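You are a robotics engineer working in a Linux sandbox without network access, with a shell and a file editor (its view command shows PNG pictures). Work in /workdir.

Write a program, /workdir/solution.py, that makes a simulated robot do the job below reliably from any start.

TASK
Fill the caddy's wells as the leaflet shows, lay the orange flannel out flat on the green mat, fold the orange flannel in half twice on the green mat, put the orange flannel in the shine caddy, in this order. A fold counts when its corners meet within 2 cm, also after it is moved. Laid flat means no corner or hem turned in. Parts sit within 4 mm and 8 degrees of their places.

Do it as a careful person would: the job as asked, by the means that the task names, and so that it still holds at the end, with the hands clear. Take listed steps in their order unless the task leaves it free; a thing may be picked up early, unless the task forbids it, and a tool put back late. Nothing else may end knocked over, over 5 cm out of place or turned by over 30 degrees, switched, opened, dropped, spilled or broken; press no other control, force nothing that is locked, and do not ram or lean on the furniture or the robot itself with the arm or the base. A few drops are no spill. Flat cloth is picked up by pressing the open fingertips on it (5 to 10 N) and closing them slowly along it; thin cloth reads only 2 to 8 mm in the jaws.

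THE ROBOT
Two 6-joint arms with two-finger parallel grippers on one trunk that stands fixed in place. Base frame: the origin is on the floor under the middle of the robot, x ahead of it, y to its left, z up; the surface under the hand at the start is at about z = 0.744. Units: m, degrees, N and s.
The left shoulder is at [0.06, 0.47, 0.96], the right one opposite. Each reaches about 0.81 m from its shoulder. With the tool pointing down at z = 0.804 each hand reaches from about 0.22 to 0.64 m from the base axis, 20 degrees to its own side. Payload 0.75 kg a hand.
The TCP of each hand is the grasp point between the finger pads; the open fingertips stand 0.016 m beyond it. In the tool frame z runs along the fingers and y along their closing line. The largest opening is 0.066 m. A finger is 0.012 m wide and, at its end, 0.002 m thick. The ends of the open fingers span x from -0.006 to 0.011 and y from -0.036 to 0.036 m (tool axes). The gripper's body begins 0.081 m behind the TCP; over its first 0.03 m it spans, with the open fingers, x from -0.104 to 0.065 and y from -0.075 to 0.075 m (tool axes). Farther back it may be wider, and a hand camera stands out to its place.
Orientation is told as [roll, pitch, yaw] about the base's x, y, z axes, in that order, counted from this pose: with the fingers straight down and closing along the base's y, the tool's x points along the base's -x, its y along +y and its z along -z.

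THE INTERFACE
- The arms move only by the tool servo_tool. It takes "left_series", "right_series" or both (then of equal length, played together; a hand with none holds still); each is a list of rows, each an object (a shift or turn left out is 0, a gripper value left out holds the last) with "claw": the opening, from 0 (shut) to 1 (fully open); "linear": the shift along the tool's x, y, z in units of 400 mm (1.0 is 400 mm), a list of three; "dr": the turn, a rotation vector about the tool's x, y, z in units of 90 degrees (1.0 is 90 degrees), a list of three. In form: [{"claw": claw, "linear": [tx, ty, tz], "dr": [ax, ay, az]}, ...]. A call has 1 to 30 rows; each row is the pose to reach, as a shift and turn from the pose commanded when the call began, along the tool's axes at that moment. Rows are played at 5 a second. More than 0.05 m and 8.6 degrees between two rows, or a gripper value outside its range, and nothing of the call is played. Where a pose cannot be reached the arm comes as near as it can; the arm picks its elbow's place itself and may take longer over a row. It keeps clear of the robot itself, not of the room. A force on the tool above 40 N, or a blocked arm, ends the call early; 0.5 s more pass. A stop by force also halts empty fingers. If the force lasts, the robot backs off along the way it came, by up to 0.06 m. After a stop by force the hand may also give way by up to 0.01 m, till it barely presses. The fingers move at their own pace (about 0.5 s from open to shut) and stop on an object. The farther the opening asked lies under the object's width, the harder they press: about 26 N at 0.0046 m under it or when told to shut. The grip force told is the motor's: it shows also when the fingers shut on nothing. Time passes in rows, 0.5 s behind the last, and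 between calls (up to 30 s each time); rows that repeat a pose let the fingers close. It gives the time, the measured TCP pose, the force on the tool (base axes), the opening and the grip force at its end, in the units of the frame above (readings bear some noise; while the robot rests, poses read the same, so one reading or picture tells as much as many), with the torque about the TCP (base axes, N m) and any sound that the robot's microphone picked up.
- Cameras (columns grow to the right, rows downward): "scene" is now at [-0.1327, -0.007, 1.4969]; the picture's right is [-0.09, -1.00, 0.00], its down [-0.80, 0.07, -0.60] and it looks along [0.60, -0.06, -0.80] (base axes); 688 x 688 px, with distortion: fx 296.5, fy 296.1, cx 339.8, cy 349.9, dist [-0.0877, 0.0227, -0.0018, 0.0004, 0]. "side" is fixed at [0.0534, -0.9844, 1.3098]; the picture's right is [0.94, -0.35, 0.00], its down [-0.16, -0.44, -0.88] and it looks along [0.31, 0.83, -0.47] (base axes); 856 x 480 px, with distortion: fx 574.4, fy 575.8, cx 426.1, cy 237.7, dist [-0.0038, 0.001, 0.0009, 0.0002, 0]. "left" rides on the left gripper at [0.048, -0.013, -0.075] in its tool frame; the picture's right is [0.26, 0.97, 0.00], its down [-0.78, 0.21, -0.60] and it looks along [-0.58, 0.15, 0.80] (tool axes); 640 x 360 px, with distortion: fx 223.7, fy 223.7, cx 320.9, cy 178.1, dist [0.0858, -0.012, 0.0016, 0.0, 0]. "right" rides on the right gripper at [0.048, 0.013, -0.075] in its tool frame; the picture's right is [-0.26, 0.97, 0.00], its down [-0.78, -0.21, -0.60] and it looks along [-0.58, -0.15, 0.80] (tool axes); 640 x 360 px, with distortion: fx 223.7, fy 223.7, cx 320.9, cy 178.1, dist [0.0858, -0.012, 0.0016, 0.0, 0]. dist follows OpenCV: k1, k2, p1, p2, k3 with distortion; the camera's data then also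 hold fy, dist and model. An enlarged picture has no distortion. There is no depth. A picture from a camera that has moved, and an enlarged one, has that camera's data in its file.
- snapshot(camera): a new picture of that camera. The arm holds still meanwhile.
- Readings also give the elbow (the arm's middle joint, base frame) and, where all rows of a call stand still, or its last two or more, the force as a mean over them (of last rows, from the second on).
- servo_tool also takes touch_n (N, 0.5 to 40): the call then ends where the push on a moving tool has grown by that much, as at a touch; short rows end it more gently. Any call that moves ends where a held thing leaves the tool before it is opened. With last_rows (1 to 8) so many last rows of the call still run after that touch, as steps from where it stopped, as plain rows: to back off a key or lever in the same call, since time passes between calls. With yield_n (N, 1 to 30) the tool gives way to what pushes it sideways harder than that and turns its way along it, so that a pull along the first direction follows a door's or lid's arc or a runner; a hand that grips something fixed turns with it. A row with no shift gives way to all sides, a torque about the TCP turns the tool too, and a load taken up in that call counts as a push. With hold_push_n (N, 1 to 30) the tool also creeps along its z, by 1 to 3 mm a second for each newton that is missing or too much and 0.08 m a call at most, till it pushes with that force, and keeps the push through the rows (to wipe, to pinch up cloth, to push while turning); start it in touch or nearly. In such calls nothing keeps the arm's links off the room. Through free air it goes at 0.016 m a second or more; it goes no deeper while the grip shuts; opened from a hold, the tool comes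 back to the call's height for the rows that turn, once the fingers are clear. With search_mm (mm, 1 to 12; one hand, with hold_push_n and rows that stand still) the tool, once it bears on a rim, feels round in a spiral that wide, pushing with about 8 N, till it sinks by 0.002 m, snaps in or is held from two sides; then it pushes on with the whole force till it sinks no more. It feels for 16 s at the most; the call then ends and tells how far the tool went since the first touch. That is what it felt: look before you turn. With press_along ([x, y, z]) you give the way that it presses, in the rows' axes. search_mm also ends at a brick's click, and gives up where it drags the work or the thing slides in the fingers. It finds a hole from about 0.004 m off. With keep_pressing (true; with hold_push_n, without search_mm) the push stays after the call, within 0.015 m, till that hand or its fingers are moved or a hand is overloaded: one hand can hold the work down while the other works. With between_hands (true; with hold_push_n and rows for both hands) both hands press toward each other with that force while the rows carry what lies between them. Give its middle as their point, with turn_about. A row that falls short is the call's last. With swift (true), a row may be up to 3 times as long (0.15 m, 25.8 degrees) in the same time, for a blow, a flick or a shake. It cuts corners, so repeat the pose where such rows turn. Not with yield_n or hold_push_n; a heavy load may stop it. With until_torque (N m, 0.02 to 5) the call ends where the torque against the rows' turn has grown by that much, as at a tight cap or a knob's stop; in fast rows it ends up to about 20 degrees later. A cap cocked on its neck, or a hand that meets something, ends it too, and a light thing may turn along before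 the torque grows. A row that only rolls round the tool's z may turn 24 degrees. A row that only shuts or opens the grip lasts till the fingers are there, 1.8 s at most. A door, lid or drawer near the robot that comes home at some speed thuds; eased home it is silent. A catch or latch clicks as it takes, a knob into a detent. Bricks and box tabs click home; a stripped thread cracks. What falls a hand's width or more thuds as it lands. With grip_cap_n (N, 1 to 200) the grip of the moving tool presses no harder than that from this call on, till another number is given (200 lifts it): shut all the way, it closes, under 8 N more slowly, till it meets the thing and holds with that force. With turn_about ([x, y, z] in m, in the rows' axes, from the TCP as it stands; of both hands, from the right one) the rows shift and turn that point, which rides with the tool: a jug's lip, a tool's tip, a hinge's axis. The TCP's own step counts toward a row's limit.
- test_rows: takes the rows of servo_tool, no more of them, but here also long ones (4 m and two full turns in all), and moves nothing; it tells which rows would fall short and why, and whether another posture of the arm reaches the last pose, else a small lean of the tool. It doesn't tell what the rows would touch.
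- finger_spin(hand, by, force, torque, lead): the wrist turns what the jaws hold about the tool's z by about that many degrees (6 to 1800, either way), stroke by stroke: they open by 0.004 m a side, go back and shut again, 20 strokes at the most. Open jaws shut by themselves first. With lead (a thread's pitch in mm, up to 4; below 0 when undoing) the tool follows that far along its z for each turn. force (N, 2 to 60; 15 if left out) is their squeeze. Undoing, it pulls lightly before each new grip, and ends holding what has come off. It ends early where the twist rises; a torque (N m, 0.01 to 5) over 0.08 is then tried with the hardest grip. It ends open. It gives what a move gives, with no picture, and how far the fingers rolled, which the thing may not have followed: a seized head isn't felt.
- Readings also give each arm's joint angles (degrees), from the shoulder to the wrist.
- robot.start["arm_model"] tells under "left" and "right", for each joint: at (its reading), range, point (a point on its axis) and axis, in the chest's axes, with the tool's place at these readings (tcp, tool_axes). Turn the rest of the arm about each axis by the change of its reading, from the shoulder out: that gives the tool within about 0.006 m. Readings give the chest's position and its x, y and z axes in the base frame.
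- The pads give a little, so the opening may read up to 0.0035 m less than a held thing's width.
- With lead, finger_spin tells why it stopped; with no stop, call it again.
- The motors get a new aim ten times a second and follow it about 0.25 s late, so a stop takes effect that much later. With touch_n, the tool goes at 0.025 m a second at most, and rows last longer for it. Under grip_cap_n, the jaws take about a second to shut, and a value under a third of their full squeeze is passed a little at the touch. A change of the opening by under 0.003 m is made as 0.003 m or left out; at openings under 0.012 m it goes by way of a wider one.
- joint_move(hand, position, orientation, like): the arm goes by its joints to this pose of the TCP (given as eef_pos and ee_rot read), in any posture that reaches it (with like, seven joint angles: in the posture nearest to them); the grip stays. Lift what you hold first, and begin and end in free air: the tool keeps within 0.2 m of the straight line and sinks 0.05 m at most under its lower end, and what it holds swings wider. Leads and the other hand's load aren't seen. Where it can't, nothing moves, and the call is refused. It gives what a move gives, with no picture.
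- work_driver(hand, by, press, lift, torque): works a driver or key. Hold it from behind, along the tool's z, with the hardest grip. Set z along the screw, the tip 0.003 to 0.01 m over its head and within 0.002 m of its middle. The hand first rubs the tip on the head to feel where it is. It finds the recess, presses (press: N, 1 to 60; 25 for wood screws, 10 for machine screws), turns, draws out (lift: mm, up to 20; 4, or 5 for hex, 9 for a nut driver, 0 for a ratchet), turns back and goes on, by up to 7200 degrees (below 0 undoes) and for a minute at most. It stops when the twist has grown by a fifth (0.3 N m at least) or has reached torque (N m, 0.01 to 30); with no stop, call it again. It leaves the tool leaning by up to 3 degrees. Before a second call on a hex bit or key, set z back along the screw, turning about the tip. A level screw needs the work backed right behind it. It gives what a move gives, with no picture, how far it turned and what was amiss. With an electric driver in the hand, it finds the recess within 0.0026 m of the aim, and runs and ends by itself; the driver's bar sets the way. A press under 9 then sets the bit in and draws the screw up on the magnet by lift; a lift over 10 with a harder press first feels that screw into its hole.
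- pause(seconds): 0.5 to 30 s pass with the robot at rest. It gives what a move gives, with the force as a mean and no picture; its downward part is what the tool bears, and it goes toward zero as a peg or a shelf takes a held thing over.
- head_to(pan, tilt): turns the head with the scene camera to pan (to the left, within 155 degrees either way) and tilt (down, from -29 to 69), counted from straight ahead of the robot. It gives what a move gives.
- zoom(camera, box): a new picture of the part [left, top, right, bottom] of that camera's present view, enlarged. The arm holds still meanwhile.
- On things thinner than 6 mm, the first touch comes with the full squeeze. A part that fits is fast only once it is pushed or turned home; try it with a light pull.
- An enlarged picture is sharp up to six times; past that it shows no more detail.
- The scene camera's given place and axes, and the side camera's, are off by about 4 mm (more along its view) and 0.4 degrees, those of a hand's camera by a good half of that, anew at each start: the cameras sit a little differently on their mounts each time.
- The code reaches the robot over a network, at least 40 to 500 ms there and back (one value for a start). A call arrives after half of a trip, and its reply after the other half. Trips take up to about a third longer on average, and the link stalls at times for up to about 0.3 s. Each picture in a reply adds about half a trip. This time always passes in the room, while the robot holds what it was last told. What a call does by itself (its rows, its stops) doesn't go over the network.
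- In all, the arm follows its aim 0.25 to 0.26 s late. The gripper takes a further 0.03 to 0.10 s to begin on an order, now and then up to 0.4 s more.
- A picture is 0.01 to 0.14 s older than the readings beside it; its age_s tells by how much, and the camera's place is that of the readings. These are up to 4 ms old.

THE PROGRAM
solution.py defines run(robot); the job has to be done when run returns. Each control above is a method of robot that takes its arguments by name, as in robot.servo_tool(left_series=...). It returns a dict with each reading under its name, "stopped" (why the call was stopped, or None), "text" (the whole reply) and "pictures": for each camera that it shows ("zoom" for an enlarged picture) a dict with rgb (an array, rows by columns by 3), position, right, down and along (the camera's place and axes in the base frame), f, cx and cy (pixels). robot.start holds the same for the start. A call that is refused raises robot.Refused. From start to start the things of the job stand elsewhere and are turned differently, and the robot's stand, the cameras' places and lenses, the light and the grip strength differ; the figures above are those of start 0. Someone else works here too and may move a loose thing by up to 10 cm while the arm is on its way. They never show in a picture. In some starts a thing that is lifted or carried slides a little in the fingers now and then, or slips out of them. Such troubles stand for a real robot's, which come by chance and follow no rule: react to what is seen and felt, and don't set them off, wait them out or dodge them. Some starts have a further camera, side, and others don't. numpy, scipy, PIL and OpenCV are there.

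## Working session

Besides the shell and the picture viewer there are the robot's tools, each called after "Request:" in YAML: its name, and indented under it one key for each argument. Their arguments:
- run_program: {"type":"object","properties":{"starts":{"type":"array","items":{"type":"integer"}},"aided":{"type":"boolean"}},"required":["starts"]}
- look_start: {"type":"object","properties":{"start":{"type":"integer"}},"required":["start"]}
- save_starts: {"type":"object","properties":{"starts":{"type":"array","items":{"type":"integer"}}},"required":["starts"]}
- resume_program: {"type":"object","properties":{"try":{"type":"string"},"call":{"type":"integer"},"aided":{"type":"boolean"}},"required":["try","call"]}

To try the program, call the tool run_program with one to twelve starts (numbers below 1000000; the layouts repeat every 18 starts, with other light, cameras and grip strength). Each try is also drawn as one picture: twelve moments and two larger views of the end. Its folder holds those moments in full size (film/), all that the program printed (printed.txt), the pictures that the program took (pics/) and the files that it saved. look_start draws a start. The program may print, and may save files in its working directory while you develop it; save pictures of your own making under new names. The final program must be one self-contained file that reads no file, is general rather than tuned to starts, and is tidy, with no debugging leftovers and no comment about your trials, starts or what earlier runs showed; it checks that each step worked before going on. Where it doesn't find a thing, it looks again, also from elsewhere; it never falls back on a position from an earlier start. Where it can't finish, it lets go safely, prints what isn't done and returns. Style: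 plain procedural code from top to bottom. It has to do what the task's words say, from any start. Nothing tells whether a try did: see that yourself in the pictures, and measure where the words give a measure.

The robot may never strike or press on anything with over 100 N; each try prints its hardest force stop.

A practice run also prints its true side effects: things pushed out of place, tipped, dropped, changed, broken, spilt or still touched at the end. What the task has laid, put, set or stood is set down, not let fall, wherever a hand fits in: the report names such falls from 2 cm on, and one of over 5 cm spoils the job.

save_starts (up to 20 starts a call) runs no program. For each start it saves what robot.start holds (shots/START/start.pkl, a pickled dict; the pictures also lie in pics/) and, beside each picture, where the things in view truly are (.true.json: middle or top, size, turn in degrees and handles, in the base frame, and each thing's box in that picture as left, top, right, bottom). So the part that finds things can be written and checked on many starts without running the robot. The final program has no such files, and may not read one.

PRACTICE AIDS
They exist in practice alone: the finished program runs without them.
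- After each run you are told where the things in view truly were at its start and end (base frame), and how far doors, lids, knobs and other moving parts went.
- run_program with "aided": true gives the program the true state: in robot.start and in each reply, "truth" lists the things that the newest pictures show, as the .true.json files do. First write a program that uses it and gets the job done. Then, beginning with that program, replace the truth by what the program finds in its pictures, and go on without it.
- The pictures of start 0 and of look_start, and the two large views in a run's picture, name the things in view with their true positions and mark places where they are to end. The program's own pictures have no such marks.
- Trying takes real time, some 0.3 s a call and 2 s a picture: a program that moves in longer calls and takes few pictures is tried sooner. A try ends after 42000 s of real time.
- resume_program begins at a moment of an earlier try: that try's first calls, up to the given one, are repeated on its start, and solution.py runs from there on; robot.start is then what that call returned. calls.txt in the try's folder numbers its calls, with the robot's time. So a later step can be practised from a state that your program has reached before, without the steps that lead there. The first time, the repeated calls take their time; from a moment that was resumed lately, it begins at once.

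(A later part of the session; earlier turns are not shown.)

View /workdir/pics/m.png

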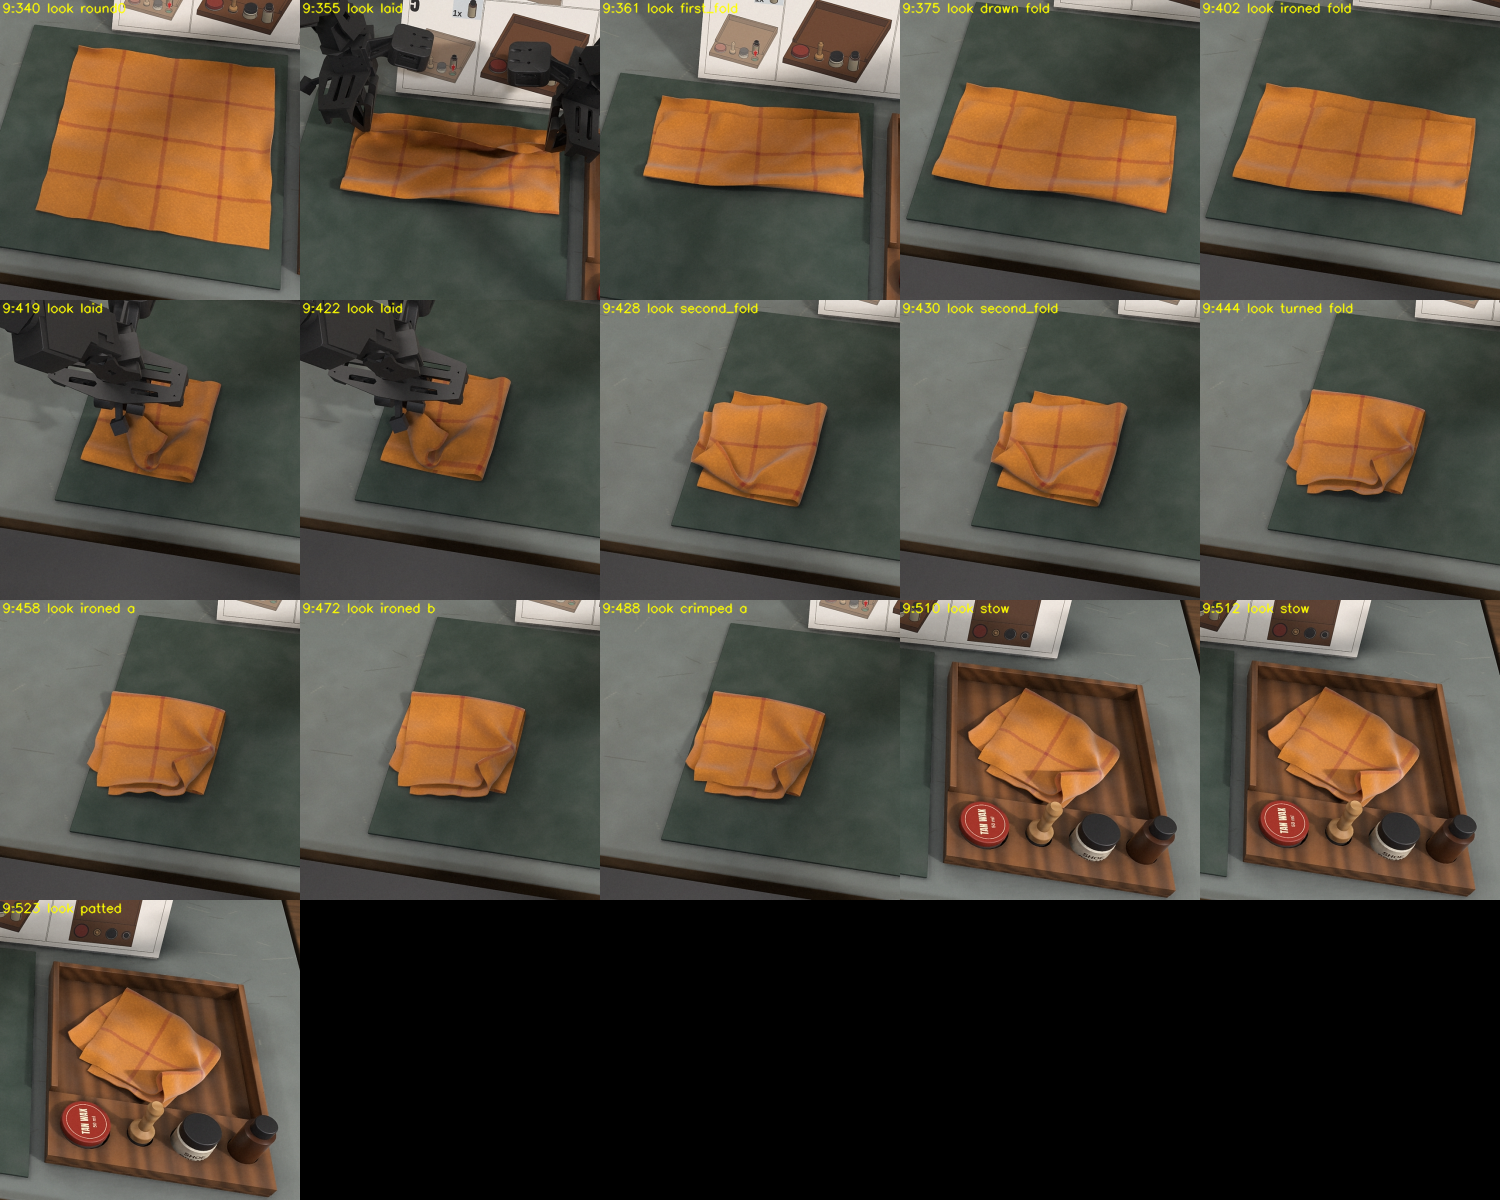

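```bash
cd /workdir && cat dev/10_core.py
```

```text
"""Fills the shine caddy, lays the flannel flat, folds it twice and puts it in the caddy."""
import itertools
import math
import re

import cv2
import numpy as np
from scipy.ndimage import gaussian_filter1d, maximum_filter1d
from scipy.optimize import least_squares
from scipy.spatial.transform import Rotation

# ---------------------------------------------------------------- the robot

HANDS = ("left", "right")
SIDE = {"left": 1.0, "right": -1.0}
SHOULDER = {hand: np.array([0.06, 0.47 * SIDE[hand], 0.96]) for hand in HANDS}
UPPER_ARM, FOREARM, WRIST_TO_TCP = 0.3058, 0.300, 0.1997
TIP = 0.016  # the fingertips beyond the TCP
FULL_OPENING = 0.066
JOINT_LOW = np.radians([-170, -85, 14, -150, 12, -165])
JOINT_HIGH = np.radians([170, 79.5, 160, 150, 120, 165])
JOINT_FRICTION = np.array([0.0031, 0.0139, 0.0120, 0.0032, 0.0041, 0.0071])  # rad of command lost to friction
JOINT_SOFTNESS = np.array([0.0, 0.029, 0.030, 0.045, 0.045, 0.056])  # rad of sag per unit of gravity load
JOINT_STIFFNESS = np.array([50.0, 300.0, 250.0, 12.0, 42.0, 12.0])  # N m for each rad
FINGERTIP = np.array([0.003, 0.0, TIP])  # midway between the ends of the fingers, in tool axes
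PLATFORM_X, PLATFORM_Z = 0.18, 0.83  # front edge and top of the robot's stand
UP = np.array([0.0, 0.0, 1.0])
FINGERS_DOWN = np.diag([-1.0, 1.0, -1.0])

# What the program knows: the robot, its last readings, its calibration and the places of things.
state = {}


class Trouble(Exception):
    """A step could not be done."""


# ---------------------------------------------------------------- geometry

def unit(v):
    return v / max(np.linalg.norm(v), 1e-12)


def turn(vector):
    return Rotation.from_rotvec(vector).as_matrix()


def turn_between(start, end):
    """The rotation vector, in base axes, that takes one set of axes to another."""
    return Rotation.from_matrix(end @ start.T).as_rotvec()


def at_height(point, z):
    return np.array([point[0], point[1], z])


def heading(angle):
    return np.array([math.cos(angle), math.sin(angle), 0.0])


def bearing(vector):
    return math.atan2(vector[1], vector[0])


def wrapped(angle, period=2 * math.pi):
    return (angle + period / 2) % period - period / 2


def from_frame(frame, points):
    """Base coordinates of points given in a level frame (x, y, yaw)."""
    return np.asarray(points, float) @ turn(UP * frame[2]).T + [frame[0], frame[1], 0.0]


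def to_frame(frame, points):
    return (np.asarray(points, float) - [frame[0], frame[1], 0.0]) @ turn(UP * frame[2])


# ---------------------------------------------------------------- kinematics

def joints_of(hand, position, axes):
    """The six joint angles that give a TCP pose, with the elbow up."""
    reach = position - WRIST_TO_TCP * axes[:, 2] - SHOULDER[hand]
    out, length = unit(at_height(reach, 0.0)), np.linalg.norm(reach)
    across = np.array([-out[1], out[0], 0.0])
    cosine = (UPPER_ARM ** 2 + length ** 2 - FOREARM ** 2) / (2 * UPPER_ARM * length)
    rise = math.atan2(reach[2], reach @ out) + math.acos(min(cosine, 1.0))
    forearm = unit(reach - UPPER_ARM * (math.cos(rise) * out + math.sin(rise) * UP))
    hinge = unit(np.cross(forearm, axes[:, 2]))
    return np.array([
        bearing(out), math.pi / 2 - rise, rise - math.atan2(forearm[2], forearm @ out),
        math.atan2(np.cross(across, hinge) @ forearm, across @ hinge),
        math.acos(np.clip(forearm @ axes[:, 2], -1, 1)),
        math.atan2(np.cross(hinge, axes[:, 1]) @ axes[:, 2], hinge @ axes[:, 1])])


def arm_shape(hand, q):
    """Elbow, wrist, wrist hinge axis and tool axes for six joint angles."""
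    out = heading(q[0])
    across = np.array([-out[1], out[0], 0.0])
    elbow = SHOULDER[hand] + UPPER_ARM * (math.sin(q[1]) * out + math.cos(q[1]) * UP)
    forearm = math.sin(q[1] + q[2]) * out + math.cos(q[1] + q[2]) * UP
    hinge = math.cos(q[3]) * across + math.sin(q[3]) * np.cross(forearm, across)
    z = math.cos(q[4]) * forearm + math.sin(q[4]) * np.cross(hinge, forearm)
    y = math.cos(q[5]) * hinge + math.sin(q[5]) * np.cross(z, hinge)
    return elbow, elbow + FOREARM * forearm, hinge, np.array([np.cross(y, z), y, z]).T


def pose_of(hand, q):
    _, wrist, _, axes = arm_shape(hand, q)
    return wrist + WRIST_TO_TCP * axes[:, 2], axes


def gravity_load(hand, q):
    """The pull of the arm's weight on each joint, as a lever length."""
    elbow, wrist, hinge, axes = arm_shape(hand, q)
    tcp = wrist + WRIST_TO_TCP * axes[:, 2]
    out, shoulder = heading(q[0]), SHOULDER[hand]
    hand_moment = np.cross(tcp - wrist - 0.04 * axes[:, 0], -UP)
    return np.array([0.0, (elbow + tcp - 2 * shoulder) @ out, (0.7 * wrist + 0.3 * tcp - elbow) @ out,
                     hand_moment @ unit(wrist - elbow), hand_moment @ hinge, hand_moment @ axes[:, 2]])


def joint_error(hand, q, errors):
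    """How far the joints truly stand beyond their readings."""
    load = gravity_load(hand, q)
    return errors[:6] + errors[6:12] * load + errors[12:18] * np.tanh(load / 0.01)


def true_pose(hand, q, errors):
    position, axes = pose_of(hand, q + joint_error(hand, q, errors))
    return position + errors[18:21] + axes @ errors[21:24], axes


def readings_for(hand, position, axes):
    """The joint readings at which the tool truly has this pose."""
    errors = state["errors"][hand]
    q = joints_of(hand, position - errors[18:21] - axes @ errors[21:24], axes)
    return q - joint_error(hand, q - errors[:6], errors)


def within_reach(hand, position, axes):
    q = readings_for(hand, position, axes)
    return bool(np.all(q > JOINT_LOW) and np.all(q < JOINT_HIGH))


def tool_axes(facing, lean=np.zeros(3)):
    """Fingers down with the camera looking along a bearing, then the tips swung toward lean (rad)."""
    return turn(np.cross(lean, UP)) @ turn(UP * facing) @ FINGERS_DOWN


def attitude(axes):
    """The facing and the lean of these tool axes."""
    lean = math.acos(min(-axes[2, 2], 1.0)) * unit(at_height(axes[:, 2], 0.0))
    return bearing(turn(np.cross(UP, lean)) @ -axes[:, 0]), lean


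def outward(hand, position):
    return unit(at_height(position - SHOULDER[hand], 0.0))


# ---------------------------------------------------------------- moving

def command(name, **arguments):
    reply = getattr(state["robot"], name)(**arguments)
    if "left_eef_pos" in reply:
        state["readings"] = reply
    return reply


def read_pose(hand):
    readings = state["readings"]
    axes = Rotation.from_euler("xyz", readings[hand + "_ee_rot"], degrees=True).as_matrix() @ FINGERS_DOWN
    return np.array(readings[hand + "_eef_pos"]), axes


def read_joints(hand):
    return joints_of(hand, *read_pose(hand))


def hand_pose(hand):
    """Where the tool truly is."""
    return true_pose(hand, read_joints(hand), state["errors"][hand])


def opening(hand):
    return state["readings"][hand + "_grip_width"]


def give(hand, q):
    """How far each joint gives way for each newton that pushes the fingertips up."""
    heights = [(position + axes @ FINGERTIP)[2] for position, axes in (pose_of(hand, q + step) for step in 1e-5 * np.eye(7, 6))]
    return (np.array(heights[:6]) - heights[6]) / 1e-5 / JOINT_STIFFNESS


def motor_aim(hand, q, going):
    """The pose to command so that the soft joints, going this way, come to rest at readings q."""
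    aim = q - JOINT_SOFTNESS * gravity_load(hand, q) + JOINT_FRICTION * going + state["trim"][hand]
    return pose_of(hand, aim - state["push"][hand] * give(hand, q) if state["push"][hand] else aim)


def play(aims, claws=None, **options):
    """Plays lists of commanded poses, for one hand or both, in one call."""
    series = {}
    for hand, poses in aims.items():
        origin, frame = state["aim"][hand]
        rows = [{"linear": (frame.T @ (position - origin) / 0.4).tolist(),
                 "dr": (frame.T @ turn_between(frame, axes) / (math.pi / 2)).tolist()} for position, axes in poses]
        for row, claw in zip(rows, (claws or {}).get(hand, [])):
            row["claw"] = float(np.clip(claw, 0.0, 1.0))
        series[hand + "_series"] = rows
    reply = command("servo_tool", **series, **options)
    short = re.search(r"hand out of reach.*?row (\d+)", reply["text"])
    for hand, poses in aims.items():
        state["aim"][hand] = poses[int(short[1]) - 1 if short else -1]
        if reply["stopped"]:
            take_stock(hand)
        elif short:
            state["goal"][hand] = hand_pose(hand)
            state["astray"].add(hand)
    return dict(reply, stopped=reply["stopped"] or short)


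def take_stock(hand):
    """Takes the pose that the readings tell as the goal, after a call that ended at a place of its own."""
    state["goal"][hand] = hand_pose(hand)
    state["going"][hand], state["push"][hand] = np.zeros(6), 0.0
    state["aim"][hand] = motor_aim(hand, read_joints(hand), 0.0)
    state["astray"].add(hand)


def blend(hand, start, end, share, swing):
    """A pose between two others: on the straight line, or swinging round the shoulder.

    The wrist rolls the way that its range allows, which is not always the shorter one."""
    first, last = start[0] - SHOULDER[hand], end[0] - SHOULDER[hand]
    angle = wrapped(bearing(last) - bearing(first))
    (facing, lean), (end_facing, end_lean) = attitude(start[1]), attitude(end[1])
    roll = wrapped(end_facing - bearing(last)) - wrapped(facing - bearing(first))
    swung, whole = turn(UP * angle * share * swing), turn(-UP * angle * swing)
    return (SHOULDER[hand] + swung @ (first + share * (whole @ last - first)),
            tool_axes(facing + share * (angle + roll), swung @ (lean + share * (whole @ end_lean - lean))))


def follow(paths, step=0.03, swing=False, jaws=None, widths=None, **options):
    """Takes the hands together through lists of true poses, at most step metres a row.

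    With jaws, their opening changes evenly to that width on the way; widths gives an opening for each row."""
    aims = {hand: [] for hand in paths}
    for leg in range(len(next(iter(paths.values())))):
        ends = {hand: (state["goal"][hand], path[leg]) for hand, path in paths.items()}
        count = 1
        for hand, (start, end) in ends.items():
            middle = blend(hand, start, end, 0.5, swing)
            for a, b in ((start, middle), (middle, end)):
                count = max(count, math.ceil(2 * np.linalg.norm(b[0] - a[0]) / step - 1e-6),
                            math.ceil(2 * np.linalg.norm(turn_between(a[1], b[1])) / 0.11))
        for hand, (start, end) in ends.items():
            last = readings_for(hand, *start)
            for row in range(1, count + 1):
                q = readings_for(hand, *blend(hand, start, end, row / count, swing))
                state["going"][hand] = np.clip(state["going"][hand] + (q - last) / 0.002, -1, 1)
                aims[hand].append(motor_aim(hand, q, state["going"][hand]))
                last = q
            state["goal"][hand] = end
    aims = short_rows(aims)
    rows = len(next(iter(aims.values())))
    claws = {} if jaws is None else {hand: claw_ramp(hand, jaws, rows) for hand in aims}
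    if widths is not None:
        claws = {hand: np.r_[widths, [widths[-1]] * rows][:rows] / FULL_OPENING for hand in aims}
    for first in range(0, rows, 30):
        reply = play({hand: poses[first:first + 30] for hand, poses in aims.items()},
                     {hand: ramp[first:first + 30] for hand, ramp in claws.items()}, **options)
        if reply["stopped"]:
            break
    return reply


def claw_ramp(hand, width, rows):
    return np.linspace(opening(hand), width, rows + 1)[1:] / FULL_OPENING


def short_rows(aims):
    """Splits the rows that would be too long to be played."""
    split = {hand: [] for hand in aims}
    for row in range(len(next(iter(aims.values())))):
        ends = {hand: (poses[row - 1] if row else state["aim"][hand], poses[row]) for hand, poses in aims.items()}
        count = math.ceil(max(max(np.linalg.norm(b[0] - a[0]) / 0.049, np.linalg.norm(turn_between(a[1], b[1])) / 0.147,
                                  1.0) for a, b in ends.values()))
        for hand, (start, end) in ends.items():
            split[hand] += [blend(hand, start, end, (k + 1) / count, False) for k in range(count)]
    return split


def move(hand, position, axes=None, **options):
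    return follow({hand: [(position, state["goal"][hand][1] if axes is None else axes)]}, **options)


def settle(hands, tolerance=0.001, tries=4):
    """Nudges the joints until the hands rest at their goals, within a tolerance or one for each axis."""
    for _ in range(tries):
        aims = {}
        for hand in hands:
            if np.linalg.norm((hand_pose(hand)[0] - state["goal"][hand][0]) / tolerance) > 1:
                wanted = readings_for(hand, *state["goal"][hand])
                miss = wanted - read_joints(hand)
                miss[np.abs(miss) < 0.0006] = 0.0
                reverse = miss * state["going"][hand] < 0
                state["trim"][hand] = np.clip(state["trim"][hand] + np.where(reverse, 0.5, 1.0) * miss, -0.04, 0.04)
                state["going"][hand] = np.where(miss != 0, np.sign(miss) * np.where(reverse, 0.7, 1.0),
                                                state["going"][hand])
                aims[hand] = [motor_aim(hand, wanted, state["going"][hand])]
        if not aims:
            break
        play(short_rows(aims))


def set_jaws(widths, rows=1, **options):
    """Opens or closes the jaws of some hands to the given widths, over so many rows."""
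    claws = {hand: claw_ramp(hand, width, rows) for hand, width in widths.items()}
    return play({hand: [state["aim"][hand]] * rows for hand in widths}, claws, **options)


def reset_aim(hand):
    """Commands the present goal outright, so that the commanded pose is known again. Only in free air."""
    state["trim"][hand] = np.zeros(6)
    position, axes = motor_aim(hand, readings_for(hand, *state["goal"][hand]), state["going"][hand])
    angles = Rotation.from_matrix(axes @ FINGERS_DOWN).as_euler("xyz", degrees=True)
    try:
        command("joint_move", hand=hand, position=position.tolist(), orientation=angles.tolist(),
                like=state["readings"][hand + "_joint angles"])
        state["aim"][hand] = (position, axes)
        state["astray"].discard(hand)
    except state["robot"].Refused:
        take_stock(hand)


def park(hands):
    """Lifts the hands and swings them aside, out of the scene camera's view of the bench."""
    paths = {}
    for hand in hands:
        position, axes = state["goal"][hand]
        state["trim"][hand] = np.zeros(6)
        out = outward(hand, position)
        span = min((position - SHOULDER[hand]) @ out, 0.4)
        facing = math.radians(35) * SIDE[hand]
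        rest = at_height(SHOULDER[hand] + 0.27 * heading(facing), 1.06)
        if np.linalg.norm(position - rest) > 0.08:
            paths[hand] = [(at_height(SHOULDER[hand] + span * out, 1.0), tool_axes(bearing(out))),
                           (rest, tool_axes(facing))]
    if paths:
        follow(paths, step=0.04, swing=True)
    for hand in sorted(state["astray"] & set(hands)):
        reset_aim(hand)


# ---------------------------------------------------------------- cameras

def camera_axes(view):
    return np.array([view["right"], view["down"], view["along"]]).T


def placed(view, position, axes):
    return dict(view, position=position, right=axes[:, 0], down=axes[:, 1], along=axes[:, 2])


def project(view, points):
    local = (np.asarray(points, float) - view["position"]) @ camera_axes(view)
    depth = np.maximum(local[..., 2], 1e-3)
    x, y = np.clip(local[..., 0] / depth, -2, 2), np.clip(local[..., 1] / depth, -2, 2)
    k1, k2, p1, p2, k3 = view.get("dist", np.zeros(5))
    r2 = x * x + y * y
    scale = 1 + r2 * (k1 + r2 * (k2 + r2 * k3))
    u = x * scale + 2 * p1 * x * y + p2 * (r2 + 2 * x * x)
    v = y * scale + p1 * (r2 + 2 * y * y) + 2 * p2 * x * y
    return np.stack([view["f"] * u + view["cx"], view.get("fy", view["f"]) * v + view["cy"]], -1)


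def sight_lines(view, pixels):
    matrix = np.array([[view["f"], 0, view["cx"]], [0, view.get("fy", view["f"]), view["cy"]], [0, 0, 1]])
    flat = cv2.undistortPoints(np.array(pixels, float).reshape(-1, 1, 2), matrix,
                               np.array(view.get("dist", np.zeros(5)), float))[:, 0]
    return np.c_[flat, np.ones(len(flat))] @ camera_axes(view).T


def on_level(view, pixels, z):
    """Where the lines of sight through pixels meet a level plane."""
    lines = sight_lines(view, pixels)
    return view["position"] + lines * ((z - view["position"][2]) / lines[:, 2])[:, None]


def sample(image, pixels):
    """Values of a picture at pixels; zero outside it."""
    shape = pixels.shape[:-1]
    flat = pixels.reshape(-1, 2).astype(np.float32)
    grid = np.resize(flat, (-(-max(len(flat), 1) // 1024), 1024, 2))
    values = cv2.remap(image, grid, None, cv2.INTER_LINEAR)
    return values.reshape((-1,) + image.shape[2:])[:len(flat)].reshape(shape + image.shape[2:])


def level_grid(low, high, cell, z):
    xs, ys = np.meshgrid(np.arange(low[0], high[0], cell), np.arange(low[1], high[1], cell), indexing="ij")
    return np.stack([xs, ys, np.full_like(xs, z)], -1)


def corrected_scene(view, errors):
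    return placed(view, view["position"] + errors[:3], turn(errors[3:6]) @ camera_axes(view))


def scene_view():
    view = command("snapshot", camera="scene")["pictures"]["scene"]
    state["lens"] = view
    return corrected_scene(view, state["scene errors"])


def scene_zoom(points):
    """An enlarged picture from the scene camera that holds these points."""
    pixels = project(corrected_scene(state["lens"], state["scene errors"]), points)
    size = np.array(state["lens"]["rgb"].shape[1::-1], float)
    half = min(max(np.ptp(pixels, axis=0).max() / 2, size[0] / 12), size.min() / 2)
    middle = np.clip((pixels.min(0) + pixels.max(0)) / 2, half, size - half)
    view = command("zoom", camera="scene", box=np.r_[middle - half, middle + half].tolist())["pictures"]["zoom"]
    return corrected_scene(view, state["scene errors"])


def corrected_hand(view, errors):
    position, axes = true_pose(view["hand"], view["joints"], errors)
    mount, mount_axes = state["mount"][view["hand"]]
    mount, mount_axes = mount + errors[24:27], turn(errors[27:30]) @ mount_axes
    return dict(placed(view, position + axes @ mount, axes @ mount_axes), mount=(mount, mount_axes),
                tool=(position, axes))


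def in_tool_frame(view):
    return placed(view, *view["mount"])


def hand_view(hand, box=None):
    """A picture from a hand's camera, or an enlarged part of it."""
    if box is None:
        view = command("snapshot", camera=hand)["pictures"][hand]
    else:
        view = command("zoom", camera=hand, box=[float(v) for v in box])["pictures"]["zoom"]
    mount, mount_axes = state["mount"][hand]
    axes = Rotation.from_matrix(camera_axes(view) @ mount_axes.T).as_matrix()
    view = dict(view, hand=hand, opening=opening(hand), joints=joints_of(hand, view["position"] - axes @ mount, axes))
    return corrected_hand(view, state["errors"][hand])


def begin(robot):
    state.update(robot=robot, readings=robot.start, lens=robot.start["pictures"]["scene"], goal={}, going={}, aim={},
                 mount={}, errors={hand: np.zeros(30) for hand in HANDS}, trim={hand: np.zeros(6) for hand in HANDS})
    state["scene errors"], state["push"], state["astray"] = np.zeros(6), {hand: 0.0 for hand in HANDS}, set()
    for hand in HANDS:
        view, (position, axes) = robot.start["pictures"][hand], read_pose(hand)
        state["mount"][hand] = (axes.T @ (view["position"] - position),
                                Rotation.from_matrix(axes.T @ camera_axes(view)).as_matrix())
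        take_stock(hand)
        reset_aim(hand)
```

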